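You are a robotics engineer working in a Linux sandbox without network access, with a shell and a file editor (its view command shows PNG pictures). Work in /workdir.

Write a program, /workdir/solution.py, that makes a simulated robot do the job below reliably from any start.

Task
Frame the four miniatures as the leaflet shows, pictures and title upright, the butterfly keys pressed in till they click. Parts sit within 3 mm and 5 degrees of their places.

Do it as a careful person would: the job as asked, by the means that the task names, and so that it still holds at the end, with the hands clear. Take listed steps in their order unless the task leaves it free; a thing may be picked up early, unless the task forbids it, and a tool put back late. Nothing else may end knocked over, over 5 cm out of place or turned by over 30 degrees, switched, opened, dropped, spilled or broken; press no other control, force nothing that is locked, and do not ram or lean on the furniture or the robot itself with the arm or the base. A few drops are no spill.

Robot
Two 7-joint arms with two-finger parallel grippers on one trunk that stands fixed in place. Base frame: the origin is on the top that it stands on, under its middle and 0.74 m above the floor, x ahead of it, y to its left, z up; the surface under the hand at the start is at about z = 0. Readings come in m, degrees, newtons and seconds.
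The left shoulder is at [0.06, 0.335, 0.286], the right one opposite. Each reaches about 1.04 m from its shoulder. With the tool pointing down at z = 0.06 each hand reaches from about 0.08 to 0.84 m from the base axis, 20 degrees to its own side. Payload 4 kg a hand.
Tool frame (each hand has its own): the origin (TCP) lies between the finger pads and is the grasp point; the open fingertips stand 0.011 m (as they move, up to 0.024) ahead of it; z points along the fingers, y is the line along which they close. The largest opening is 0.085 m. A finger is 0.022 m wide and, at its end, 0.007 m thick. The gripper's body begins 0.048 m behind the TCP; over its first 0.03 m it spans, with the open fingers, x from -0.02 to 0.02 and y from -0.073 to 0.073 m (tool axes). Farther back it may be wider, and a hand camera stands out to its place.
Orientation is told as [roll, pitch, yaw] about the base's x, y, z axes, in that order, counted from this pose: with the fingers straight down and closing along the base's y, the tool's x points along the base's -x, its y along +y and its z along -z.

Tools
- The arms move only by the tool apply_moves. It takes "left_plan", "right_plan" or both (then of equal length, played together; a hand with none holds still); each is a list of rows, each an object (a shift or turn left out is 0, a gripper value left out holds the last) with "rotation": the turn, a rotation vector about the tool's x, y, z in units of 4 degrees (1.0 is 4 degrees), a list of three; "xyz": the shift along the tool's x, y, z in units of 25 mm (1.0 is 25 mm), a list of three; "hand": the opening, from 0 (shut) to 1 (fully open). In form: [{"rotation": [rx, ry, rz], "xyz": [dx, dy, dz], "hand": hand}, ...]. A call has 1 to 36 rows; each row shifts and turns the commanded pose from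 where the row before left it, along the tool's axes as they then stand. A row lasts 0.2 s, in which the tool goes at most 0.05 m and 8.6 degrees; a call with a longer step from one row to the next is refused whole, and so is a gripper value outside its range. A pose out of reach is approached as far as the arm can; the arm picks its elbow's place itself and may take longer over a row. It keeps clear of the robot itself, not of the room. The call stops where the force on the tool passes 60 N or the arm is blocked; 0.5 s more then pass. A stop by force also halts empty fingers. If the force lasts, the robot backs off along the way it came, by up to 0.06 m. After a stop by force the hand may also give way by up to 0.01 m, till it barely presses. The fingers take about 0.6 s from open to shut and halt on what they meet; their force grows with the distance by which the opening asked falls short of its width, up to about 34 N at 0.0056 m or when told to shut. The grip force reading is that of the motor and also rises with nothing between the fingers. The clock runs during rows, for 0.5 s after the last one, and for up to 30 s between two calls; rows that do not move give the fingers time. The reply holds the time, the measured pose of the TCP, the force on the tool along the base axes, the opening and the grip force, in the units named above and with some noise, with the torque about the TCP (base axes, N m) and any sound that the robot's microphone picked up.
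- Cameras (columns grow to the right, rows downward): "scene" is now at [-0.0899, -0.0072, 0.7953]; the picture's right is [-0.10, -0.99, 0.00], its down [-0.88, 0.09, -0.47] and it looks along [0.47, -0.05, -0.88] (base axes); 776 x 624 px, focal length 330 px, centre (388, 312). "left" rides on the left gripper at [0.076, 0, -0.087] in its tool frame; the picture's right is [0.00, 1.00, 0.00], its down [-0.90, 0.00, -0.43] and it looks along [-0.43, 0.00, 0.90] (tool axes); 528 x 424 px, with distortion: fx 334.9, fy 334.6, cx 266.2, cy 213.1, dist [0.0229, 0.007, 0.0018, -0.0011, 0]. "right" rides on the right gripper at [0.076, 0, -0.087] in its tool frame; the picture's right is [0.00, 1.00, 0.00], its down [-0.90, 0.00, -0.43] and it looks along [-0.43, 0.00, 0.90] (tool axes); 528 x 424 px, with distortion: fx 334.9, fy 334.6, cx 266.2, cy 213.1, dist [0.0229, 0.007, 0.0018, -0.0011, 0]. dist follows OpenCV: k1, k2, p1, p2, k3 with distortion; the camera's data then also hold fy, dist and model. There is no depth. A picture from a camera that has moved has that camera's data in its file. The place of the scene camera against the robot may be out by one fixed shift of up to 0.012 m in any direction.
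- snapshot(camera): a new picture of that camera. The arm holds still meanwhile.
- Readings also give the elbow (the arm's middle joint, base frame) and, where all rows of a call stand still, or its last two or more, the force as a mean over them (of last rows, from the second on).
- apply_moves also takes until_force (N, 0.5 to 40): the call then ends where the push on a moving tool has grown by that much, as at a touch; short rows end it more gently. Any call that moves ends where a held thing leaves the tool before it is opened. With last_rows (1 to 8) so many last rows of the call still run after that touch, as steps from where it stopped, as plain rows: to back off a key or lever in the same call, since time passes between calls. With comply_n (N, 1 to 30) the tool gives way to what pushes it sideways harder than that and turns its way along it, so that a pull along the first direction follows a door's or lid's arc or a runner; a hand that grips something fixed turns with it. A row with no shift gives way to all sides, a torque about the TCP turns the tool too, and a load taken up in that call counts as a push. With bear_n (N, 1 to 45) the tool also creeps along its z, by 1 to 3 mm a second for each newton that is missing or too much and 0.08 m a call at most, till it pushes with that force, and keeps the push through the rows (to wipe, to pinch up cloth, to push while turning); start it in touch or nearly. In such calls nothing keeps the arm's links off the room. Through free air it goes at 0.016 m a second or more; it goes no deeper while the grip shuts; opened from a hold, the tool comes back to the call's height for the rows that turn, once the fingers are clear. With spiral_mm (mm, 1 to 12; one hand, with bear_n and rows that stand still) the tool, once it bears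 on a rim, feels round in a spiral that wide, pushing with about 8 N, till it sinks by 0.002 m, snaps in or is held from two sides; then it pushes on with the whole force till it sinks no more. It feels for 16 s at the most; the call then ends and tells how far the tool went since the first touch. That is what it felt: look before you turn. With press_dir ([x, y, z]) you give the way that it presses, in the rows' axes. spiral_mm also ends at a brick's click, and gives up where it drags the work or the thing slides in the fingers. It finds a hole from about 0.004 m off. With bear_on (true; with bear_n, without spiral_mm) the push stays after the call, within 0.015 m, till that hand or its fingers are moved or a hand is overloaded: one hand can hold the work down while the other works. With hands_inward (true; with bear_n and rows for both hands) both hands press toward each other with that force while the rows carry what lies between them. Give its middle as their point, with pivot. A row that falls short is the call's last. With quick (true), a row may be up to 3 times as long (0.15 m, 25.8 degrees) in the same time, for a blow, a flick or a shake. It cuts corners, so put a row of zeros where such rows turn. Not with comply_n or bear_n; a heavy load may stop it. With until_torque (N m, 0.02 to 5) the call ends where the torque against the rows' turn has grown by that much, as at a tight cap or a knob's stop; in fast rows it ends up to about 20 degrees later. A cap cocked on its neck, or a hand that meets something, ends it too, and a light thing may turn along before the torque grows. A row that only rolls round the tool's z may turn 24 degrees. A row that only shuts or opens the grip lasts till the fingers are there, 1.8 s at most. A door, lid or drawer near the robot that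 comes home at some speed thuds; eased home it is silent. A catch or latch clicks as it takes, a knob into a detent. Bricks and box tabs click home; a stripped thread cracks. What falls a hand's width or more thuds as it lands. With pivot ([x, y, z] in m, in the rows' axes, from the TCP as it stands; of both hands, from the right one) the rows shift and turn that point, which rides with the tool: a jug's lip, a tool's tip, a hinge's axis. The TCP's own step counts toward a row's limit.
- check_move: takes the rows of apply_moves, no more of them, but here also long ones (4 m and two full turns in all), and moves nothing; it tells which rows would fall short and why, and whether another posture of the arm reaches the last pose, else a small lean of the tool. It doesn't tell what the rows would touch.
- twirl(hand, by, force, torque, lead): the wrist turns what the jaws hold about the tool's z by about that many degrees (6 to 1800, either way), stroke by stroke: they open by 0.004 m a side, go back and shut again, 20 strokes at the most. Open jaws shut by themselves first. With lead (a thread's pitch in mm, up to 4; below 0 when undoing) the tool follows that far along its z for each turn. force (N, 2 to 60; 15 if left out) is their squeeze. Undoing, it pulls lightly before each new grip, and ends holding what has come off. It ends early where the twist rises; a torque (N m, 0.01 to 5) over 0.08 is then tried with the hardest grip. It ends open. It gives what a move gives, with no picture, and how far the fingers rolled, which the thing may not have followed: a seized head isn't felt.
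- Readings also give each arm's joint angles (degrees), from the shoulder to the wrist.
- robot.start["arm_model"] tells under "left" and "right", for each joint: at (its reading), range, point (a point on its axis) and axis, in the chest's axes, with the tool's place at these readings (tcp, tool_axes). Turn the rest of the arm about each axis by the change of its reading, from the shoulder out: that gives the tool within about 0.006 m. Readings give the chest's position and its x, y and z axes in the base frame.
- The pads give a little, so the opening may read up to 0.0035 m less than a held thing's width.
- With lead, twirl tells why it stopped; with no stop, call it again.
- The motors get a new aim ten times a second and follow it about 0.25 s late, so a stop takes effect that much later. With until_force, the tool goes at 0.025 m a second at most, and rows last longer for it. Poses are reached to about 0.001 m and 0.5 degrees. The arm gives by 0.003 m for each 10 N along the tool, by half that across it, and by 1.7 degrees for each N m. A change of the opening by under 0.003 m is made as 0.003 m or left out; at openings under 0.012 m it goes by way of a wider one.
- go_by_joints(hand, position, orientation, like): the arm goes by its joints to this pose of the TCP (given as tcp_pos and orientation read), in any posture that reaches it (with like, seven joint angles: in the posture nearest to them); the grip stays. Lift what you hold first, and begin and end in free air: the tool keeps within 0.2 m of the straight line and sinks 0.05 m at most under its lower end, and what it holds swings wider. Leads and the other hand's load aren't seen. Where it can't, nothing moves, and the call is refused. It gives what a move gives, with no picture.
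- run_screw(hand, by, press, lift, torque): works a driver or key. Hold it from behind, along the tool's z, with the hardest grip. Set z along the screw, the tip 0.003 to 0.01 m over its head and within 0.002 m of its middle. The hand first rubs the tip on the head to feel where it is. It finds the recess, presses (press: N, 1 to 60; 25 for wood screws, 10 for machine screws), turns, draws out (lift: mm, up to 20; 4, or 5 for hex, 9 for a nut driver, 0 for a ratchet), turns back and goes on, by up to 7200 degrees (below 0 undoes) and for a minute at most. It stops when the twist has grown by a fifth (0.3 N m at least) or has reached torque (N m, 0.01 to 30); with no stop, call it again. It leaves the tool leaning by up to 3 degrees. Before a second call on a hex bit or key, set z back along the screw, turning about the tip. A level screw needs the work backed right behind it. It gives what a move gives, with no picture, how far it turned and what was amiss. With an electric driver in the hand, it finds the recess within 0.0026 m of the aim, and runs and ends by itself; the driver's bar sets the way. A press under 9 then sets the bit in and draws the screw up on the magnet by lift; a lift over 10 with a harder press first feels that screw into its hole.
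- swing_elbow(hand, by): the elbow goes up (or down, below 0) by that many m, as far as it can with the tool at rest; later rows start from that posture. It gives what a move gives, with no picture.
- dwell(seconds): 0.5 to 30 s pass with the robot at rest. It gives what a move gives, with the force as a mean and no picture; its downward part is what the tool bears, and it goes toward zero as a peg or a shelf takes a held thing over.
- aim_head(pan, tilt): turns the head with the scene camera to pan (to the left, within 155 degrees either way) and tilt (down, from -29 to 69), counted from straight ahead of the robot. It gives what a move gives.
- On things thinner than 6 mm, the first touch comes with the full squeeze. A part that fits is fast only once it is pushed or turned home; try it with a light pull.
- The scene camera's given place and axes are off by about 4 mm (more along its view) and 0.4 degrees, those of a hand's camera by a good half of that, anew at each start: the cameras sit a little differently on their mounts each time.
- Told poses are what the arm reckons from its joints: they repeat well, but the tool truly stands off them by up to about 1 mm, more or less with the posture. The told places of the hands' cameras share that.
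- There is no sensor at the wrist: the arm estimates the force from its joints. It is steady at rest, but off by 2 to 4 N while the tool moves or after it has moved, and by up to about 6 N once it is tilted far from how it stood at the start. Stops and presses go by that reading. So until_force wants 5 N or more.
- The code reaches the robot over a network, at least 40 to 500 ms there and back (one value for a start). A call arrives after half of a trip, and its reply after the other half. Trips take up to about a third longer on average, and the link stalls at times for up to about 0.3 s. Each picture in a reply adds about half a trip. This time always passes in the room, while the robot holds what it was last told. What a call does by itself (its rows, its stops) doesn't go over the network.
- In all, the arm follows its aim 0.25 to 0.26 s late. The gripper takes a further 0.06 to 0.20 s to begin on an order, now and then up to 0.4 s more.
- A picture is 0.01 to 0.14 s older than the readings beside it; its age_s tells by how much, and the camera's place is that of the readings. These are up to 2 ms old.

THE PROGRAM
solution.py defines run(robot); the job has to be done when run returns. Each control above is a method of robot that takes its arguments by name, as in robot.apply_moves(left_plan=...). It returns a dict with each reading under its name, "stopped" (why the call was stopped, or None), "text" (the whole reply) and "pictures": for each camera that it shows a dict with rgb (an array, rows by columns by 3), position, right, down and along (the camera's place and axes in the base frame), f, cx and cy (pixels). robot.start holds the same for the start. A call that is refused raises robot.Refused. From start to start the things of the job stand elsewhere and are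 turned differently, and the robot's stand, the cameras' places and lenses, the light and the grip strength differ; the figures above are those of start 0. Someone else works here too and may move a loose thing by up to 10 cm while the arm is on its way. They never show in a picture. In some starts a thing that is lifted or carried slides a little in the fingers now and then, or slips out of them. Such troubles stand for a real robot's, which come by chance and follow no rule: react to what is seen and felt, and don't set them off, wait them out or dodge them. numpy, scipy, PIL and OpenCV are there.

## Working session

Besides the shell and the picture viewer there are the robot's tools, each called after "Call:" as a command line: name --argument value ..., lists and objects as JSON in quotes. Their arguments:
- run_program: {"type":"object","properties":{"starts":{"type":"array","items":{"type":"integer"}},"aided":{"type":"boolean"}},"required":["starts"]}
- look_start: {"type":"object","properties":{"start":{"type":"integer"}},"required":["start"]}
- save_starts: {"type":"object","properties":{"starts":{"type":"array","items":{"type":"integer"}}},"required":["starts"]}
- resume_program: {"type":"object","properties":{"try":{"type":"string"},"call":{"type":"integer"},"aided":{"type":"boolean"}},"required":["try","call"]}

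Start 0 reads:
time_s: 0.0
left_tcp_pos: [0.4259, 0.175, 0.2988]
left_orientation: [0.0, 0.0, 0.1]
left_wrist_force: [0.0, 0.0, 0.0]
left_torque: [0.0, 0.0, 0.0]
left_grip_width: 0.0851
left_finger_force: 0.1
left_joint angles: [-3.2, 16.1, -34.0, 92.2, 9.3, 74.6, 147.7]
left_elbow: [0.1731, 0.343, 0.6909]
right_tcp_pos: [0.488, -0.2399, 0.3046]
right_orientation: [0.2, -0.2, -0.3]
right_wrist_force: [0.0, 0.0, 0.0]
right_torque: [0.0, 0.0, 0.0]
right_grip_width: 0.0851
right_finger_force: 0.1
right_joint angles: [-27.5, 30.8, -64.6, 83.7, 27.7, 82.6, 142.5]
right_elbow: [0.242, -0.4351, 0.6501]
chest position: [-0.0002, -0.0, 0.2859]
chest axes: [[1.0, -0.0004, 0.0], [0.0004, 1.0, 0.0], [0.0, 0.0, 1.0]]
head pan, tilt: [-5.9, 62.1]
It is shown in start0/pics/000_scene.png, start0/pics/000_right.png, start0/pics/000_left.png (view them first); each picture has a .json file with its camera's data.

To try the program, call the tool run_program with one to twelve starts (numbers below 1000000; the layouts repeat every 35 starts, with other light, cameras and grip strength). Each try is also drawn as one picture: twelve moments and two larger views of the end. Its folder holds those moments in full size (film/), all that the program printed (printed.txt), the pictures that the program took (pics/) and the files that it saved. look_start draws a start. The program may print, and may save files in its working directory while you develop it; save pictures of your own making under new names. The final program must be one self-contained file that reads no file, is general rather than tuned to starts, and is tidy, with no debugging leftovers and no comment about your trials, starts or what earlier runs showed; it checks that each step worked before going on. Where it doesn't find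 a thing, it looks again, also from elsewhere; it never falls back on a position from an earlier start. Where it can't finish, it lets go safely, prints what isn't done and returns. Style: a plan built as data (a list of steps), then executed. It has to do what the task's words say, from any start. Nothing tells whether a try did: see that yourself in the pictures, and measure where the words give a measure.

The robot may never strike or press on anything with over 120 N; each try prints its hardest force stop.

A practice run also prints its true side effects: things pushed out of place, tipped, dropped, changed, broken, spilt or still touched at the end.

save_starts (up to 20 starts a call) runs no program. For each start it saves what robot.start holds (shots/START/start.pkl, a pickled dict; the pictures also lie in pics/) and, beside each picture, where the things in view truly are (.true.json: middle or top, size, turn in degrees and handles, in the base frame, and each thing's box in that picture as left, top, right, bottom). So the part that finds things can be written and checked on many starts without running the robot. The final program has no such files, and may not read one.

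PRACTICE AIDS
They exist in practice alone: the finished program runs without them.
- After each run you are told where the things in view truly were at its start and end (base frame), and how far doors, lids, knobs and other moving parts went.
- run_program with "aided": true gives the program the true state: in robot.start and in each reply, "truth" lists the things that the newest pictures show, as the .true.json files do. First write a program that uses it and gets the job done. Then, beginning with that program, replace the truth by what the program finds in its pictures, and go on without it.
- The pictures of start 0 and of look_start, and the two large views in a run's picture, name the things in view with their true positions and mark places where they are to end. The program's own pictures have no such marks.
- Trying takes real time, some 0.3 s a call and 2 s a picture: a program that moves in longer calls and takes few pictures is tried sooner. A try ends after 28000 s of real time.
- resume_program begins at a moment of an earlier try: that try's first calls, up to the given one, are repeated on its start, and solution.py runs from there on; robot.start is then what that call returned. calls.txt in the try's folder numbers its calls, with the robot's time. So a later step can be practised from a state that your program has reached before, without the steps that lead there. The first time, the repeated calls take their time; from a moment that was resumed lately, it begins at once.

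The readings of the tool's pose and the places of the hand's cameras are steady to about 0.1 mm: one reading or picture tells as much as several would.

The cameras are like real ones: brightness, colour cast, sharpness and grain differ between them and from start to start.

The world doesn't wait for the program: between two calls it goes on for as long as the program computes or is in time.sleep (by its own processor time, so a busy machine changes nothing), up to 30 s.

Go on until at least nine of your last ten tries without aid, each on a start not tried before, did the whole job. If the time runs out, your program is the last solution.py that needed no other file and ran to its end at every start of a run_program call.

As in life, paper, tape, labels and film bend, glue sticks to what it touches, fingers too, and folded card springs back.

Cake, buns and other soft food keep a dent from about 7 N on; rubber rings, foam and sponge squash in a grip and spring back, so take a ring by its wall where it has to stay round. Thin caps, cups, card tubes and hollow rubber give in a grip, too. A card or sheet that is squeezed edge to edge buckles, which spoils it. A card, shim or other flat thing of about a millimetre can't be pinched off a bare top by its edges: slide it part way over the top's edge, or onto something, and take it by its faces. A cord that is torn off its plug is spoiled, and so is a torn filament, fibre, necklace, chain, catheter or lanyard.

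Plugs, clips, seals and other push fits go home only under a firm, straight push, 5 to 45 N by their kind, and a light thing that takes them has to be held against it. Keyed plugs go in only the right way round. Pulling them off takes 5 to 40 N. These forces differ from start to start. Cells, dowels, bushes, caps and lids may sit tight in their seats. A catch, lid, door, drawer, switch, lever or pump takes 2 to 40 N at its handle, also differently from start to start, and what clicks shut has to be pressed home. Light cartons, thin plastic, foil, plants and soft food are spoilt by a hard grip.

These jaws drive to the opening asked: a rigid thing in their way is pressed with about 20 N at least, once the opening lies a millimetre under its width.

```bash
cd /workdir; ls -laR . | head -60; for f in start0/pics/*.json; do echo $f; cat $f; echo; done; nproc; python3 -V
```

```text
.:
total 16
drwxr-xr-x  4 agent agent 4096 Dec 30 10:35 .
drwxr-xr-x 22 root  root  4096 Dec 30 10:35 ..
drwxr-xr-x  2 agent agent 4096 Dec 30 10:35 pics
drwxr-xr-x  3 agent agent 4096 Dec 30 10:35 start0

./pics:
total 8
drwxr-xr-x 2 agent agent 4096 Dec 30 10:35 .
drwxr-xr-x 4 agent agent 4096 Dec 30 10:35 ..

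./start0:
total 12
drwxr-xr-x 3 agent agent 4096 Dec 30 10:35 .
drwxr-xr-x 4 agent agent 4096 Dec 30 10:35 ..
drwxr-xr-x 2 agent agent 4096 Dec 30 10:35 pics

./start0/pics:
total 1280
drwxr-xr-x 2 agent agent   4096 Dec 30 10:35 .
drwxr-xr-x 3 agent agent   4096 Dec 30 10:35 ..
-rw-r--r-- 1 agent agent    266 Jan  1  1970 000_left.json
-rw-r--r-- 1 agent agent 292984 Jan  1  1970 000_left.png
-rw-r--r-- 1 agent agent    272 Jan  1  1970 000_right.json
-rw-r--r-- 1 agent agent 325198 Jan  1  1970 000_right.png
-rw-r--r-- 1 agent agent    199 Jan  1  1970 000_scene.json
-rw-r--r-- 1 agent agent 667396 Jan  1  1970 000_scene.png
start0/pics/000_left.json
{"position": [0.3498, 0.1749, 0.3854], "right": [-0.0003, 1.0, -0.0], "down": [0.9043, 0.0003, 0.4268], "along": [0.4268, 0.0, -0.9043], "f": 334.9, "cx": 266.2, "cy": 213.1, "fy": 334.6, "dist": [0.0229, 0.007, 0.0018, -0.0011, 0], "model": "radial", "age_s": 0.04}
start0/pics/000_right.json
{"position": [0.4119, -0.2395, 0.3918], "right": [0.0051, 1.0, 0.0034], "down": [0.9028, -0.006, 0.4301], "along": [0.4301, 0.0008, -0.9028], "f": 334.9, "cx": 266.2, "cy": 213.1, "fy": 334.6, "dist": [0.0229, 0.007, 0.0018, -0.0011, 0], "model": "radial", "age_s": 0.036}
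start0/pics/000_scene.json
{"position": [-0.0899, -0.0072, 0.7953], "right": [-0.1032, -0.9947, 0.0], "down": [-0.879, 0.0912, -0.468], "along": [0.4655, -0.0483, -0.8838], "f": 329.5, "cx": 388.0, "cy": 312.0, "age_s": 0.042}
2
Python 3.13.15
```

View /workdir/start0/pics/000_scene.png

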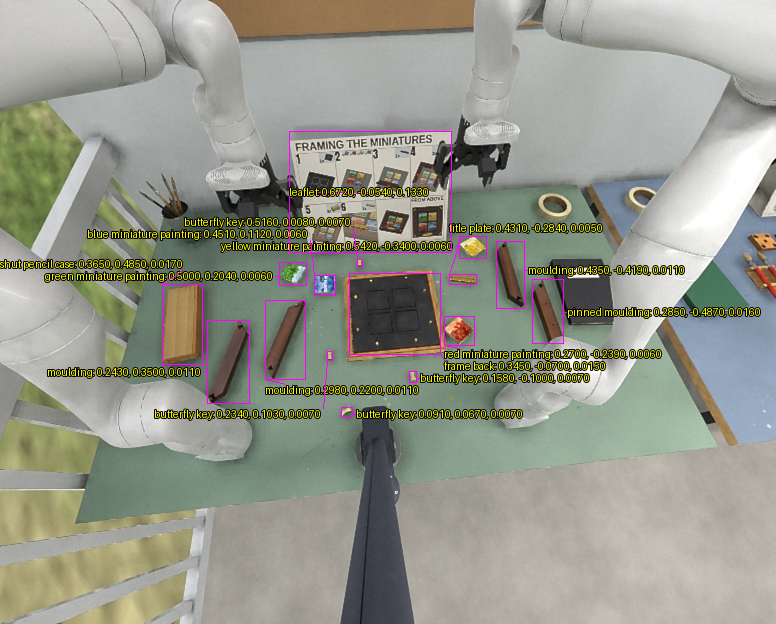

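View /workdir/start0/pics/000_left.png

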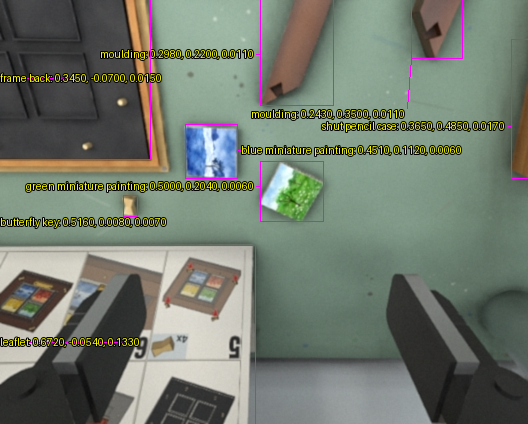

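View /workdir/start0/pics/000_right.png

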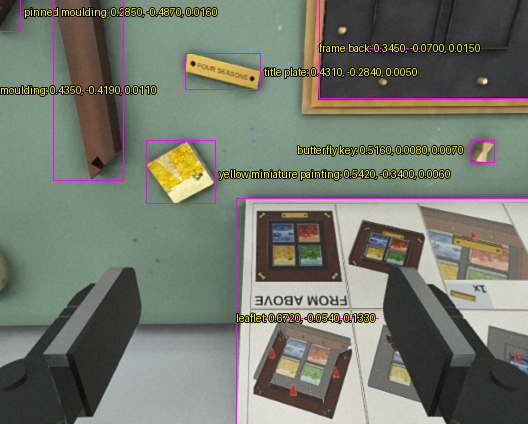

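Call:
save_starts --starts '[0,1,2,3,4,5,6,7,8,9,10,11,12,13,14,15,16,17,18,19]'

```text
shots/0: start.pkl, pics/000_scene.true.json, pics/000_right.true.json, pics/000_left.true.json
shots/1: start.pkl, pics/000_scene.true.json, pics/000_right.true.json, pics/000_left.true.json
shots/2: start.pkl, pics/000_scene.true.json, pics/000_right.true.json, pics/000_left.true.json
shots/3: start.pkl, pics/000_scene.true.json, pics/000_right.true.json, pics/000_left.true.json
shots/4: start.pkl, pics/000_scene.true.json, pics/000_right.true.json, pics/000_left.true.json
shots/5: start.pkl, pics/000_scene.true.json, pics/000_right.true.json, pics/000_left.true.json
shots/6: start.pkl, pics/000_scene.true.json, pics/000_right.true.json, pics/000_left.true.json
shots/7: start.pkl, pics/000_scene.true.json, pics/000_right.true.json, pics/000_left.true.json
shots/8: start.pkl, pics/000_scene.true.json, pics/000_right.true.json, pics/000_left.true.json
shots/9: start.pkl, pics/000_scene.true.json, pics/000_right.true.json, pics/000_left.true.json
shots/10: start.pkl, pics/000_scene.true.json, pics/000_right.true.json, pics/000_left.true.json
shots/11: start.pkl, pics/000_scene.true.json, pics/000_right.true.json, pics/000_left.true.json
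shots/12: start.pkl, pics/000_scene.true.json, pics/000_right.true.json, pics/000_left.true.json
shots/13: start.pkl, pics/000_scene.true.json, pics/000_right.true.json, pics/000_left.true.json
shots/14: start.pkl, pics/000_scene.true.json, pics/000_right.true.json, pics/000_left.true.json
shots/15: start.pkl, pics/000_scene.true.json, pics/000_right.true.json, pics/000_left.true.json
shots/16: start.pkl, pics/000_scene.true.json, pics/000_right.true.json, pics/000_left.true.json
shots/17: start.pkl, pics/000_scene.true.json, pics/000_right.true.json, pics/000_left.true.json
shots/18: start.pkl, pics/000_scene.true.json, pics/000_right.true.json, pics/000_left.true.json
shots/19: start.pkl, pics/000_scene.true.json, pics/000_right.true.json, pics/000_left.true.json
```

Call:
look_start --start 1

```text
time_s: 0.0
left_tcp_pos: [0.4587, 0.2914, 0.3276]
left_orientation: [-0.2, -0.1, 0.0]
left_wrist_force: [0.0, 0.0, 0.0]
left_torque: [0.0, 0.0, 0.0]
left_grip_width: 0.0852
left_finger_force: 0.1
left_joint angles: [-40.8, 26.4, -70.7, 86.9, 24.9, 84.2, 149.6]
left_elbow: [0.1911, 0.4559, 0.6649]
right_tcp_pos: [0.5044, -0.201, 0.2419]
right_orientation: [0.0, 0.1, 0.0]
right_wrist_force: [0.0, 0.0, 0.0]
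right_torque: [0.0, 0.0, 0.0]
right_grip_width: 0.0852
right_finger_force: 0.1
right_joint angles: [-14.4, 32.5, -49.7, 86.8, 25.5, 72.6, 141.5]
right_elbow: [0.2729, -0.393, 0.6429]
chest position: [-0.0, -0.0001, 0.2858]
chest axes: [[1.0, 0.0, 0.0], [0.0, 1.0, 0.0], [0.0, 0.0, 1.0]]
head pan, tilt: [-4.4, 64.0]
pictures: runs/002_start1/pics/000_scene.png, runs/002_start1/pics/000_right.png, runs/002_start1/pics/000_left.png
```

```bash
cd /workdir; ls -R shots/0 runs; cat shots/0/pics/000_scene.true.json; echo; cat shots/0/pics/000_left.true.json; python3 -c "
import pickle
d=pickle.load(open('shots/0/start.pkl','rb'))
for k,v in d.items():
    if k=='pictures':
        for c,p in v.items(): print(c,{a:(b if a!='rgb' else b.shape) for a,b in p.items()})
    else: print(repr(k),v)
"
```

```text
runs:
002_start1

runs/002_start1:
pics

runs/002_start1/pics:
000_left.json
000_left.png
000_right.json
000_right.png
000_scene.json
000_scene.png

shots/0:
pics
start.pkl

shots/0/pics:
000_left.json
000_left.png
000_left.true.json
000_right.json
000_right.png
000_right.true.json
000_scene.json
000_scene.png
000_scene.true.json
{"time_s": 0.0, "things": [{"name": "green miniature painting", "centre": [0.5, 0.204, 0.006], "size": [0.056, 0.056, 0.012], "yaw": 154.0, "tilt": 0, "foot_top_z": [0.0, 0.012], "box": [279, 262, 306, 285]}, {"name": "yellow miniature painting", "centre": [0.542, -0.34, 0.006], "size": [0.056, 0.056, 0.012], "yaw": -61.0, "tilt": 0, "foot_top_z": [0.0, 0.012], "box": [459, 236, 486, 258]}, {"name": "red miniature painting", "centre": [0.27, -0.239, 0.006], "size": [0.056, 0.056, 0.012], "yaw": -54.0, "tilt": 0, "foot_top_z": [0.0, 0.012], "box": [444, 316, 474, 345]}, {"name": "blue miniature painting", "centre": [0.451, 0.112, 0.006], "size": [0.056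, 0.056, 0.012], "yaw": -3.0, "tilt": 0, "foot_top_z": [0.0, 0.012], "box": [314, 275, 335, 295]}, {"name": "pinned moulding", "centre": [0.285, -0.487, 0.016], "size": [0.224, 0.032, 0.031], "yaw": -1.0, "tilt": 0, "foot_top_z": [0.0, 0.031], "box": [532, 279, 563, 343]}, {"name": "moulding", "centre": [0.298, 0.22, 0.011], "size": [0.224, 0.032, 0.022], "yaw": -19.0, "tilt": 0, "foot_top_z": [0.0, 0.022], "box": [265, 300, 305, 379]}, {"name": "moulding", "centre": [0.435, -0.419, 0.011], "size": [0.224, 0.032, 0.022], "yaw": -3.0, "tilt": 0, "foot_top_z": [0.0, 0.022], "box": [496, 241, 524, 308]}, {"name": "moulding", "centre": [0.243, 0.35, 0.011], "size": [0.224, 0.032, 0.022], "yaw": 165.0, "tilt": 0, "foot_top_z": [0.0, 0.022], "box": [207, 320, 249, 403]}, {"name": "title plate", "centre": [0.431, -0.284, 0.005], "size": [0.076, 0.018, 0.009], "yaw": 77.0, "tilt": 0, "foot_top_z": [0.0, 0.009], "box": [449, 274, 476, 284]}, {"name": "butterfly key", "centre": [0.158, -0.1, 0.007], "size": [0.024, 0.024, 0.013], "yaw": 141.0, "tilt": 0, "foot_top_z": [0.0, 0.013], "box": [409, 371, 416, 382]}, {"name": "butterfly key", "centre": [0.516, 0.008, 0.007], "size": [0.024, 0.024, 0.013], "yaw": -53.0, "tilt": 0, "foot_top_z": [0.0, 0.013], "box": [357, 259, 362, 267]}, {"name": "butterfly key", "centre": [0.091, 0.067, 0.007], "size": [0.024, 0.024, 0.013], "yaw": 67.0, "tilt": 0, "foot_top_z": [0.0, 0.013], "box": [341, 407, 352, 416]}, {"name": "butterfly key", "centre": [0.234, 0.103, 0.007], "size": [0.024, 0.024, 0.013], "yaw": 133.0, "tilt": 0, "foot_top_z": [0.0, 0.013], "box": [327, 351, 332, 360]}, {"name": "leaflet", "centre": [0.672, -0.054, 0.133], "size": [0.42, 0.193, 0.265], "yaw": -90.0, "tilt": 0, "foot_top_z": [0.0, 0.265], "box": [289, 131, 451, 252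]}, {"name": "frame back", "centre": [0.345, -0.07, 0.015], "size": [0.224, 0.224, 0.018], "yaw": -90.0, "tilt": 0, "foot_top_z": [0.006, 0.024], "box": [349, 273, 440, 354]}, {"name": "shut pencil case", "centre": [0.365, 0.485, 0.017], "size": [0.08, 0.21, 0.033], "yaw": -82.0, "tilt": 0, "foot_top_z": [0.0, 0.033], "box": [162, 284, 202, 364]}]}
{"time_s": 0.0, "things": [{"name": "green miniature painting", "centre": [0.5, 0.204, 0.006], "size": [0.056, 0.056, 0.012], "yaw": 154.0, "tilt": 0, "foot_top_z": [0.0, 0.012], "box": [260, 161, 323, 221]}, {"name": "yellow miniature painting", "centre": [0.542, -0.34, 0.006], "size": [0.056, 0.056, 0.012], "yaw": -61.0, "tilt": 0, "foot_top_z": [0.0, 0.012]}, {"name": "red miniature painting", "centre": [0.27, -0.239, 0.006], "size": [0.056, 0.056, 0.012], "yaw": -54.0, "tilt": 0, "foot_top_z": [0.0, 0.012]}, {"name": "blue miniature painting", "centre": [0.451, 0.112, 0.006], "size": [0.056, 0.056, 0.012], "yaw": -3.0, "tilt": 0, "foot_top_z": [0.0, 0.012], "box": [185, 124, 237, 178]}, {"name": "pinned moulding", "centre": [0.285, -0.487, 0.016], "size": [0.224, 0.032, 0.031], "yaw": -1.0, "tilt": 0, "foot_top_z": [0.0, 0.031]}, {"name": "moulding", "centre": [0.298, 0.22, 0.011], "size": [0.224, 0.032, 0.022], "yaw": -19.0, "tilt": 0, "foot_top_z": [0.0, 0.022], "box": [260, -1, 333, 105]}, {"name": "moulding", "centre": [0.435, -0.419, 0.011], "size": [0.224, 0.032, 0.022], "yaw": -3.0, "tilt": 0, "foot_top_z": [0.0, 0.022]}, {"name": "moulding", "centre": [0.243, 0.35, 0.011], "size": [0.224, 0.032, 0.022], "yaw": 165.0, "tilt": 0, "foot_top_z": [0.0, 0.022], "box": [411, -3, 462, 58]}, {"name": "title plate", "centre": [0.431, -0.284, 0.005], "size": [0.076, 0.018, 0.009], "yaw": 77.0, "tilt": 0, "foot_top_z": [0.0, 0.009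]}, {"name": "butterfly key", "centre": [0.158, -0.1, 0.007], "size": [0.024, 0.024, 0.013], "yaw": 141.0, "tilt": 0, "foot_top_z": [0.0, 0.013]}, {"name": "butterfly key", "centre": [0.516, 0.008, 0.007], "size": [0.024, 0.024, 0.013], "yaw": -53.0, "tilt": 0, "foot_top_z": [0.0, 0.013], "box": [123, 195, 137, 216]}, {"name": "butterfly key", "centre": [0.091, 0.067, 0.007], "size": [0.024, 0.024, 0.013], "yaw": 67.0, "tilt": 0, "foot_top_z": [0.0, 0.013]}, {"name": "butterfly key", "centre": [0.234, 0.103, 0.007], "size": [0.024, 0.024, 0.013], "yaw": 133.0, "tilt": 0, "foot_top_z": [0.0, 0.013]}, {"name": "leaflet", "centre": [0.672, -0.054, 0.133], "size": [0.42, 0.193, 0.265], "yaw": -90.0, "tilt": 0, "foot_top_z": [0.0, 0.265], "box": [-8, 245, 255, 434]}, {"name": "frame back", "centre": [0.345, -0.07, 0.015], "size": [0.224, 0.224, 0.018], "yaw": -90.0, "tilt": 0, "foot_top_z": [0.006, 0.024], "box": [-7, -5, 150, 159]}, {"name": "shut pencil case", "centre": [0.365, 0.485, 0.017], "size": [0.08, 0.21, 0.033], "yaw": -82.0, "tilt": 0, "foot_top_z": [0.0, 0.033], "box": [511, 39, 536, 178]}]}'stopped' None
'text' time_s: 0.0
left_tcp_pos: [0.4259, 0.175, 0.2988]
left_orientation: [0.0, 0.0, 0.1]
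left_wrist_force: [0.0, 0.0, 0.0]
left_torque: [0.0, 0.0, 0.0]
left_grip_width: 0.0851
left_finger_force: 0.1
left_joint angles: [-3.2, 16.1, -34.0, 92.2, 9.3, 74.6, 147.7]
left_elbow: [0.1731, 0.343, 0.6909]
right_tcp_pos: [0.488, -0.2399, 0.3046]
right_orientation: [0.2, -0.2, -0.3]
right_wrist_force: [0.0, 0.0, 0.0]
right_torque: [0.0, 0.0, 0.0]
right_grip_width: 0.0851
right_finger_force: 0.1
right_joint angles: [-27.5, 30.8, -64.6, 83.7, 27.7, 82.6, 142.5]
right_elbow: [0.242, -0.4351, 0.6501]
chest position: [-0.0002, -0.0, 0.2859]
chest axes: [[1.0, -0.0004, 0.0], [0.0004, 1.0, 0.0], [0.0, 0.0, 1.0]]
head pan, tilt: [-5.9, 62.1]
'time_s' 0.0
'left_tcp_pos' [0.4259, 0.175, 0.2988]
'left_orientation' [0.0, 0.0, 0.1]
'left_wrist_force' [0.0, 0.0, 0.0]
'left_torque' [0.0, 0.0, 0.0]
'left_grip_width' 0.0851
'left_finger_force' 0.1
'left_joint angles' [-3.2, 16.1, -34.0, 92.2, 9.3, 74.6, 147.7]
'left_elbow' [0.1731, 0.343, 0.6909]
'right_tcp_pos' [0.488, -0.2399, 0.3046]
'right_orientation' [0.2, -0.2, -0.3]
'right_wrist_force' [0.0, 0.0, 0.0]
'right_torque' [0.0, 0.0, 0.0]
'right_grip_width' 0.0851
'right_finger_force' 0.1
'right_joint angles' [-27.5, 30.8, -64.6, 83.7, 27.7, 82.6, 142.5]
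'right_elbow' [0.242, -0.4351, 0.6501]
'chest position' [-0.0002, -0.0, 0.2859]
'chest axes' [[1.0, -0.0004, 0.0], [0.0004, 1.0, 0.0], [0.0, 0.0, 1.0]]
'head pan, tilt' [-5.9, 62.1]
scene {'position': array([-0.0899, -0.0072,  0.7953]), 'right': array([-0.1032, -0.9947,  0.    ]), 'down': array([-0.879 ,  0.0912, -0.468 ]), 'along': array([ 0.4655, -0.0483, -0.8838]), 'f': 329.5, 'cx': 388.0, 'cy': 312.0, 'age_s': 0.042, 'rgb': (624, 776, 3)}
right {'position': array([ 0.4119, -0.2395,  0.3918]), 'right': array([0.0051, 1.    , 0.0034]), 'down': array([ 0.9028, -0.006 ,  0.4301]), 'along': array([ 4.301e-01,  8.000e-04, -9.028e-01]), 'f': 334.9, 'cx': 266.2, 'cy': 213.1, 'fy': 334.6, 'dist': array([ 0.0229,  0.007 ,  0.0018, -0.0011,  0.    ]), 'model': 'radial', 'age_s': 0.036, 'rgb': (424, 528, 3)}
left {'position': array([0.3498, 0.1749, 0.3854]), 'right': array([-3.e-04,  1.e+00, -0.e+00]), 'down': array([9.043e-01, 3.000e-04, 4.268e-01]), 'along': array([ 0.4268,  0.    , -0.9043]), 'f': 334.9, 'cx': 266.2, 'cy': 213.1, 'fy': 334.6, 'dist': array([ 0.0229,  0.007 ,  0.0018, -0.0011,  0.    ]), 'model': 'radial', 'age_s': 0.04, 'rgb': (424, 528, 3)}
'arm_model' {'left': {'at': [-3.16, 16.13, -33.97, 92.17, 9.26, 74.57, 147.68], 'range': [[-175.0, 175.0], [-126.0, 126.0], [-175.0, 175.0], [2.0, 145.0], [-175.0, 175.0], [-117.0, 117.0], [-175.0, 175.0]], 'point': [[0.06, 0.33, -0.1283], [0.0597, 0.3354, 0.0], [0.1177, 0.345, 0.2021], [0.1729, 0.3427, 0.4052], [0.3397, 0.23, 0.3506], [0.426, 0.1754, 0.3224], [0.4258, 0.1753, 0.1549]], 'axis': [[0.0, 0.0, -1.0], [-0.0551, 0.9985, 0.0], [0.2774, 0.0153, 0.9606], [0.4903, 0.8576, -0.1552], [0.8151, -0.5143, -0.2666], [0.5336, 0.8458, -0.0002], [-0.0005, 0.0002, -1.0]], 'slides': [False, False, False, False, False, False, False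], 'tcp': [0.4257, 0.1753, 0.0129], 'tool_axes': [[-1.0, -0.0013, 0.0005], [-0.0013, 1.0, 0.0002], [-0.0005, 0.0002, -1.0]]}, 'right': {'at': [-27.47, 30.78, -64.58, 83.72, 27.7, 82.59, 142.45], 'range': [[-175.0, 175.0], [-126.0, 126.0], [-175.0, 175.0], [2.0, 145.0], [-175.0, 175.0], [-117.0, 117.0], [-175.0, 175.0]], 'point': [[0.06, -0.33, -0.1283], [0.0575, -0.3348, 0.0], [0.1501, -0.3901, 0.1808], [0.2425, -0.435, 0.3645], [0.4039, -0.3049, 0.3415], [0.4873, -0.2411, 0.3283], [0.4877, -0.2403, 0.1609]], 'axis': [[0.0, 0.0, 1.0], [0.4613, 0.8873, 0.0], [-0.4541, 0.2361, -0.8591], [-0.4904, 0.7388, 0.4622], [-0.7891, -0.6016, 0.1243], [-0.6062, 0.7953, 0.0011], [-0.003, -0.0036, 1.0]], 'slides': [False, False, False, False, False, False, False], 'tcp': [0.4882, -0.2398, 0.0188], 'tool_axes': [[-1.0, 0.0041, -0.003], [0.0041, 1.0, 0.0037], [0.003, 0.0036, -1.0]]}}
```

View /workdir/runs/002_start1/pics/000_scene.png

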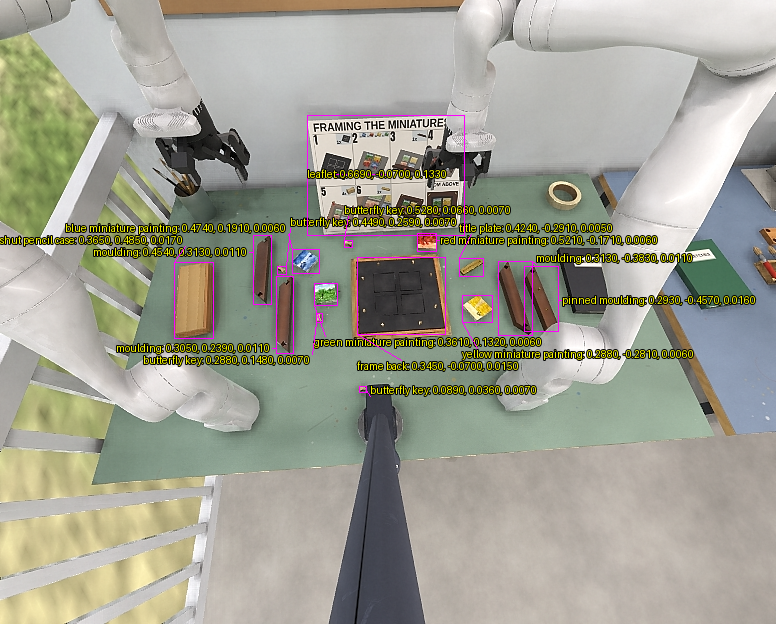

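```bash
cd /workdir; python3 -c "
import json
for s in range(20):
    d=json.load(open(f'shots/{s}/pics/000_scene.true.json'))
    print(s,'; '.join('%s %.3f,%.3f,%d'%(t['name'].replace(' miniature painting','').replace('butterfly ',''),t['centre'][0],t['centre'][1],t['yaw'])+('' if t['tilt']==0 else ' T%s'%t['tilt']) for t in d['things']))
"
python3 -c "
from PIL import Image
ims=[Image.open(f'/workdir/shots/{s}/pics/000_scene.png').crop((130,90,680,450)) for s in range(12)]
W=Image.new('RGB',(550*3,360*4))
for i,im in enumerate(ims): W.paste(im,(550*(i%3),360*(i//3)))
W.save('/tmp/m.png')
"
```

```text
0 green 0.500,0.204,154; yellow 0.542,-0.340,-61; red 0.270,-0.239,-54; blue 0.451,0.112,-3; pinned moulding 0.285,-0.487,-1; moulding 0.298,0.220,-19; moulding 0.435,-0.419,-3; moulding 0.243,0.350,165; title plate 0.431,-0.284,77; key 0.158,-0.100,141; key 0.516,0.008,-53; key 0.091,0.067,67; key 0.234,0.103,133; leaflet 0.672,-0.054,-90; frame back 0.345,-0.070,-90; shut pencil case 0.365,0.485,-82
1 green 0.361,0.132,-83; yellow 0.288,-0.281,32; red 0.521,-0.171,84; blue 0.474,0.191,142; pinned moulding 0.293,-0.457,4; moulding 0.305,0.239,1; moulding 0.313,-0.383,3; moulding 0.454,0.313,2; title plate 0.424,-0.291,120; key 0.449,0.259,3; key 0.089,0.036,45; key 0.288,0.148,137; key 0.528,0.066,-156; leaflet 0.669,-0.070,-90; frame back 0.345,-0.070,-90; shut pencil case 0.365,0.485,-82
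2 green 0.266,0.119,2; yellow 0.242,-0.285,41; red 0.680,-0.372,-46; blue 0.379,0.136,-85; pinned moulding 0.334,-0.491,-6; moulding 0.319,0.241,-2; moulding 0.308,-0.377,4; moulding 0.282,0.329,11; title plate 0.422,-0.281,114; key 0.075,0.154,63; key 0.197,0.065,-2; key 0.168,0.124,22; key 0.523,0.150,-139; frame back 0.345,-0.070,-90; leaflet 0.666,-0.064,-90; shut pencil case 0.365,0.485,-82
3 green 0.510,0.181,91; yellow 0.239,-0.057,-90; red 0.468,-0.046,1; blue 0.434,0.356,-151; pinned moulding 0.243,-0.275,3; moulding 0.208,0.458,41; moulding 0.402,-0.182,6; moulding 0.516,0.343,-95; title plate 0.611,-0.210,1; key 0.100,0.215,139; key 0.095,0.132,-159; key 0.354,0.479,39; key 0.438,0.537,157; frame back 0.345,0.130,-90; leaflet 0.670,0.161,-90; shut pencil case 0.365,0.685,-82
4 green 0.356,0.108,-82; yellow 0.352,-0.426,49; red 0.514,-0.095,120; blue 0.518,0.042,74; pinned moulding 0.570,-0.420,-120; moulding 0.279,0.222,4; moulding 0.331,-0.338,6; moulding 0.340,0.309,-5; title plate 0.168,-0.231,144; key 0.205,0.079,89; key 0.440,0.162,162; key 0.549,0.225,-152; key 0.452,0.383,-32; frame back 0.345,-0.070,-90; leaflet 0.669,-0.070,-90; shut pencil case 0.365,0.485,-82
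5 green 0.058,0.121,69; yellow 0.247,-0.314,-44; red 0.474,-0.348,119; blue 0.528,0.198,103; pinned moulding 0.282,-0.478,-12; moulding 0.281,0.099,7; moulding 0.288,-0.389,1; moulding 0.323,0.259,167; title plate 0.416,-0.251,159; key 0.295,0.337,113; key 0.140,0.183,31; key 0.507,-0.024,166; key 0.395,0.159,79; frame back 0.345,-0.070,-90; leaflet 0.667,-0.073,-90; shut pencil case 0.365,0.485,-82
6 green 0.399,0.173,-104; yellow 0.212,-0.305,-50; red 0.444,-0.281,-125; blue 0.509,0.117,-153; pinned moulding 0.266,-0.475,-7; moulding 0.365,0.251,1; moulding 0.353,-0.399,-3; moulding 0.238,0.173,-1; title plate 0.614,-0.375,144; key 0.159,0.076,49; key 0.198,0.021,12; key 0.149,-0.040,69; key 0.096,0.175,-167; leaflet 0.665,-0.082,-90; frame back 0.345,-0.070,-90; shut pencil case 0.365,0.485,-82
7 green 0.517,0.147,39; yellow 0.433,-0.350,92; red 0.215,-0.237,82; blue 0.131,0.105,110; pinned moulding 0.526,-0.315,-94; moulding 0.236,0.216,-14; moulding 0.265,-0.396,4; moulding 0.338,0.310,1; title plate 0.369,-0.282,75; key 0.250,0.074,179; key 0.349,0.117,-11; key 0.120,0.004,-119; key 0.345,0.400,176; frame back 0.345,-0.070,-90; leaflet 0.669,-0.070,-90; brush tin 0.688,0.517,-90
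8 green 0.325,0.110,139; yellow 0.299,-0.363,43; red 0.446,-0.361,-47; blue 0.177,0.118,66; pinned moulding 0.358,-0.461,0; moulding 0.366,0.201,-2; moulding 0.188,-0.223,0; moulding 0.427,0.278,5; title plate 0.393,-0.237,5; key 0.152,0.034,112; key 0.396,0.119,-156; key 0.192,-0.109,-127; key 0.386,0.386,-68; leaflet 0.640,-0.130,-84; frame back 0.345,-0.070,-90; shut pencil case 0.365,0.485,-82
9 green 0.567,0.258,-37; yellow 0.388,-0.245,91; red 0.276,-0.254,60; blue 0.418,0.344,104; pinned moulding 0.296,-0.458,-174; moulding 0.124,0.152,174; moulding 0.268,-0.369,2; moulding 0.306,0.246,10; title plate 0.468,-0.405,66; key 0.287,0.104,-69; key 0.496,-0.101,12; key 0.169,-0.013,-38; key 0.143,0.253,-136; shut pencil case 0.365,0.485,-82; brush tin 0.688,0.517,-90; leaflet 0.650,-0.067,-96
10 green 0.514,-0.031,33; yellow 0.256,-0.254,12; red 0.553,-0.411,77; blue 0.464,0.120,-172; pinned moulding 0.242,-0.456,-172; moulding 0.223,0.170,-9; moulding 0.335,-0.390,0; moulding 0.340,0.293,-1; title plate 0.455,-0.274,-85; key 0.427,0.240,-95; key 0.386,0.091,-127; key 0.284,0.369,155; key 0.159,0.250,143; frame back 0.345,-0.070,-90; leaflet 0.668,-0.070,-91
11 green 0.194,-0.092,174; yellow 0.501,-0.469,79; red 0.408,-0.569,149; blue 0.479,-0.031,-161; pinned moulding 0.191,-0.674,-176; moulding 0.223,0.037,177; moulding 0.210,-0.450,-180; moulding 0.132,0.147,25; title plate 0.466,-0.682,165; key 0.317,-0.114,-16; key 0.404,0.082,57; key 0.162,-0.018,5; key 0.359,-0.049,166; leaflet 0.657,-0.243,-89; sketchbook 0.355,-0.825,-95; masking tape roll 0.675,-0.840,-90
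12 green 0.072,0.233,66; yellow 0.202,-0.107,163; red 0.575,-0.145,-178; blue 0.310,0.294,-6; pinned moulding 0.236,-0.274,4; moulding 0.333,0.384,176; moulding 0.349,-0.213,2; moulding 0.439,0.476,1; title plate 0.410,-0.118,119; key 0.536,0.362,35; key 0.241,0.471,-21; key 0.372,0.540,139; key 0.232,0.283,-54; frame back 0.345,0.130,-90; shut pencil case 0.365,0.685,-82; leaflet 0.669,0.130,-90
13 green 0.320,-0.075,-87; yellow 0.234,-0.437,78; red 0.499,-0.460,138; blue 0.499,-0.089,-8; pinned moulding 0.179,-0.663,-166; moulding 0.401,0.055,11; moulding 0.193,-0.520,174; moulding 0.441,0.160,-5; title plate 0.464,-0.583,-114; key 0.155,-0.154,-146; key 0.155,-0.062,-145; key 0.561,-0.018,8; key 0.137,-0.009,105; sketchbook 0.355,-0.825,-95; frame back 0.345,-0.270,-90; leaflet 0.666,-0.311,-89
14 green 0.141,0.095,-99; yellow 0.480,-0.276,-133; red 0.288,-0.312,162; blue 0.503,0.104,-140; pinned moulding 0.327,-0.494,7; moulding 0.411,0.186,4; moulding 0.298,-0.387,-5; moulding 0.246,0.349,160; title plate 0.594,-0.380,146; key 0.521,-0.175,155; key 0.195,-0.032,-78; key 0.258,-0.224,156; key 0.217,0.186,-94; leaflet 0.669,-0.070,-90; frame back 0.345,-0.070,-90
15 green 0.174,0.042,54; yellow 0.449,-0.073,31; red 0.345,-0.084,87; blue 0.506,0.306,52; pinned moulding 0.352,-0.293,0; moulding 0.381,0.421,-3; moulding 0.306,-0.189,-10; moulding 0.288,0.556,-22; title plate 0.566,-0.187,-59; key 0.185,0.329,-84; key 0.165,0.151,124; key 0.492,0.017,-81; key 0.344,0.352,-80; frame back 0.345,0.130,-90; shut pencil case 0.365,0.685,-82; leaflet 0.667,0.125,-92
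16 green 0.241,0.394,-7; yellow 0.520,0.300,-161; red 0.506,0.082,2; blue 0.449,0.517,158; pinned moulding 0.400,-0.184,1; moulding 0.078,0.494,-172; moulding 0.198,-0.059,139; moulding 0.444,0.645,-14; title plate 0.534,-0.084,-77; key 0.513,0.379,75; key 0.122,0.179,161; key 0.147,0.119,-138; key 0.351,0.458,44; frame back 0.345,0.230,-90; leaflet 0.669,0.230,-90; sketchbook 0.355,-0.325,-95
17 green 0.126,0.000,133; yellow 0.296,-0.285,-58; red 0.514,-0.004,-106; blue 0.292,0.380,18; pinned moulding 0.635,-0.445,51; moulding 0.391,0.207,25; moulding 0.346,-0.422,22; moulding 0.335,0.305,0; title plate 0.397,-0.289,-115; key 0.322,0.099,26; key 0.244,0.095,133; key 0.117,0.179,-162; key 0.403,0.111,178; frame back 0.345,-0.070,-90; leaflet 0.671,-0.064,-90; shut pencil case 0.365,0.485,-82
18 green 0.574,0.217,-107; yellow 0.513,-0.016,21; red 0.526,-0.384,-135; blue 0.479,0.168,-87; pinned moulding 0.207,-0.444,-7; moulding 0.332,0.231,0; moulding 0.437,-0.257,-157; moulding 0.295,0.387,-177; title plate 0.180,-0.154,96; key 0.317,0.095,-151; key 0.346,0.160,36; key 0.438,0.078,-3; frame back 0.345,-0.070,-90; leaflet 0.669,-0.070,-90; shut pencil case 0.365,0.485,-82; brush tin 0.688,0.517,-90
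19 green 0.378,0.146,157; yellow 0.198,-0.271,-1; red 0.498,-0.281,-48; blue 0.483,0.200,102; pinned moulding 0.347,-0.345,111; moulding 0.269,0.247,2; moulding 0.602,-0.461,103; moulding 0.338,0.325,-9; title plate 0.505,-0.044,124; key 0.211,0.190,-153; key 0.483,0.128,28; key 0.112,0.222,-48; key 0.279,0.130,-3; frame back 0.345,-0.070,-90; leaflet 0.669,-0.070,-90; shut pencil case 0.365,0.485,-82
```

View /tmp/m.png

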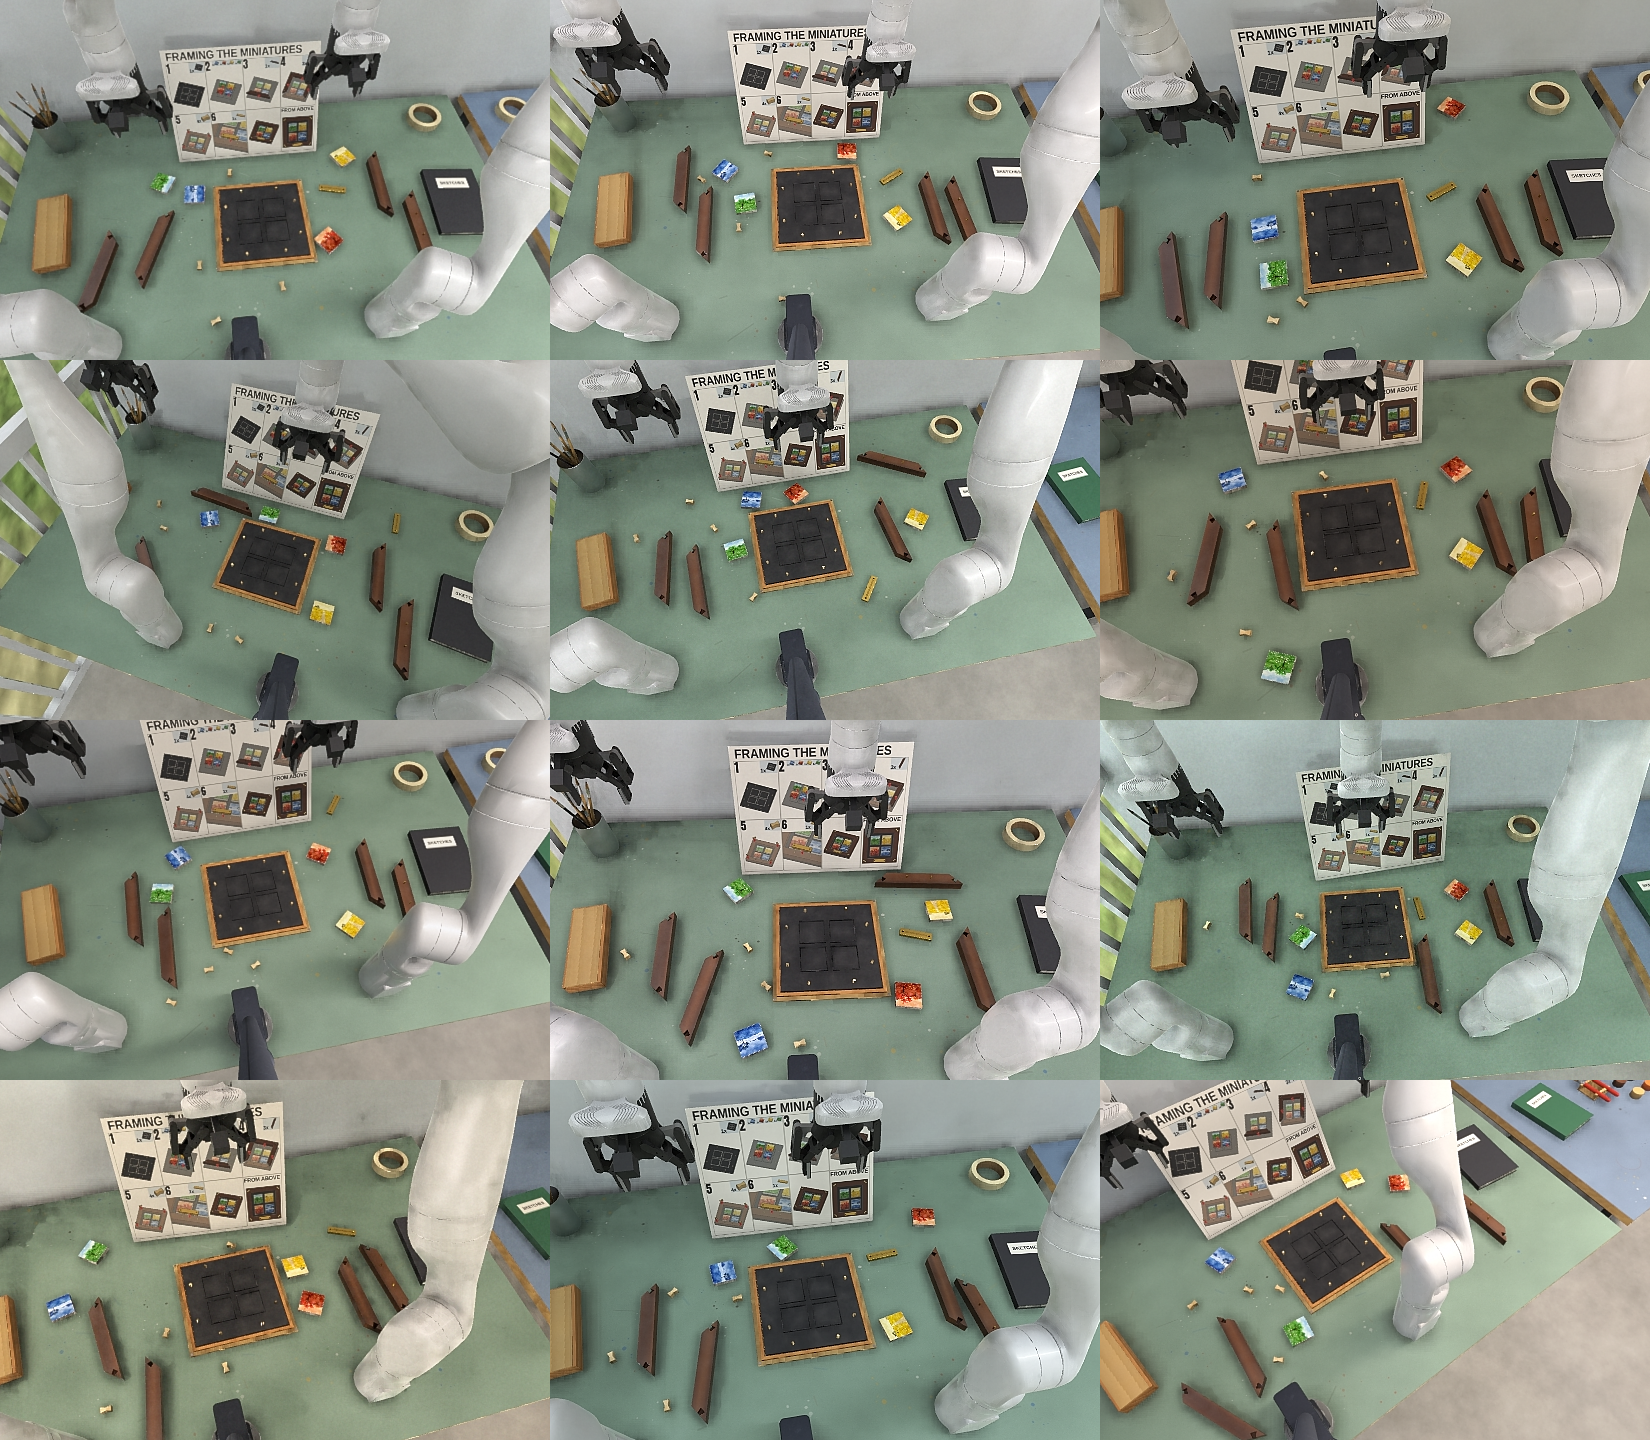

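```bash
mkdir -p /workdir/dev && cd /workdir && cat > dev/lib0.py <<'EOF'
import numpy as np, math
from scipy.spatial.transform import Rotation as Rot
R0 = np.diag([-1.0, 1.0, -1.0])
def rot(roll=0, pitch=0, yaw=0):
    return Rot.from_euler('xyz', [roll, pitch, yaw], degrees=True).as_matrix() @ R0
class Rig:
    def __init__(s, robot):
        s.robot = robot; s.last = robot.start; s.truth = robot.start.get('truth')
    def pose(s, h):
        return np.array(s.last[h+'_tcp_pos']), rot(*s.last[h+'_orientation'])
    def rows(s, h, p, R, step=0.045, turn=8.0, hand=None, start=None):
        p0, Ra = start or s.pose(h)
        rv = Rot.from_matrix(Ra.T @ R).as_rotvec()
        n = max(1, math.ceil(np.linalg.norm(p-p0)/step), math.ceil(np.degrees(np.linalg.norm(rv))/turn))
        out = []
        for i in range(n):
            Ri = Ra @ Rot.from_rotvec(rv*i/n).as_matrix()
            r = {'xyz': (Ri.T @ (p-p0)/n/0.025).tolist(), 'rotation': (np.degrees(rv)/n/4).tolist()}
            if hand is not None: r['hand'] = hand
            out.append(r)
        return out
    def go(s, h, p, R, hand=None, step=0.045, **kw):
        rows = s.rows(h, np.array(p, float), R, hand=hand, step=step)
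        for i in range(0, len(rows), 36):
            s.last = s.robot.apply_moves(**{h+'_plan': rows[i:i+36]}, **kw)
        q, Q = s.pose(h)
        print(h, 'go', np.round(p, 4), 'err mm', np.round((q-p)*1000, 1), 'deg', np.round(np.degrees(Rot.from_matrix(Q@R.T).as_rotvec()), 2), 'stopped', s.last['stopped'], 'F', s.last[h+'_wrist_force'], 'w', s.last[h+'_grip_width'], 't', s.last['time_s'], 'pics', list(s.last.get('pictures', {})), s.last[h+'_joint angles'])
        return s.last
    def cam_to(s, h, target, dist, pitch, yaw=0):
        R = rot(0, pitch, yaw)
        along = R @ np.array([-0.4268, 0, 0.9043])
        c = np.array(target) - dist*along
        return s.go(h, c - R @ np.array([0.076, 0, -0.087]), R)
EOF
cat dev/lib0.py > solution.py; cat >> solution.py <<'EOF'
def run(robot):
    g = Rig(robot)
    print(robot.start.keys())
    print([m for m in dir(robot) if not m.startswith('_')])
    g.go('left', [0.35, 0.35, 0.3], rot())
    r = g.cam_to('right', [0.64, -0.054, 0.14], 0.36, -30)
    print(r['text']); print(r.keys())
    r = robot.snapshot(camera='right'); print(r['text']); print(r.keys())
    for y in (-0.19, -0.1, -0.01, 0.08):
        for x, z in ((0.60, 0.07), (0.665, 0.19)):
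            g.cam_to('right', [x, y, z], 0.18, -30)
    g.go('right', [0.35, -0.07, 0.25], rot())
    g.cam_to('right', [0.345, -0.07, 0.015], 0.30, 25)
    g.cam_to('right', [0.345, -0.07, 0.015], 0.22, 0)
    g.cam_to('right', [0.27, -0.1, 0.015], 0.16, 0)
    g.cam_to('right', [0.431, -0.284, 0.005], 0.16, 0)
    g.cam_to('right', [0.285, -0.487, 0.016], 0.2, 0)
    g.cam_to('right', [0.285, -0.487, 0.016], 0.18, 0, 80)
    g.cam_to('right', [0.285, -0.487, 0.016], 0.18, -25, 80)
    g.cam_to('right', [0.285, -0.487, 0.016], 0.18, 0, 0)
    g.cam_to('right', [0.285, -0.487, 0.016], 0.18, 0, -80)
    g.cam_to('right', [0.35, -0.42, 0.016], 0.15, 0, 0)
    g.cam_to('left', [0.516, 0.008, 0.007], 0.15, 0)
    g.cam_to('left', [0.451, 0.112, 0.006], 0.15, 0)
    g.cam_to('left', [0.234, 0.103, 0.007], 0.15, 0)
EOF
```

```text
(no output)
```

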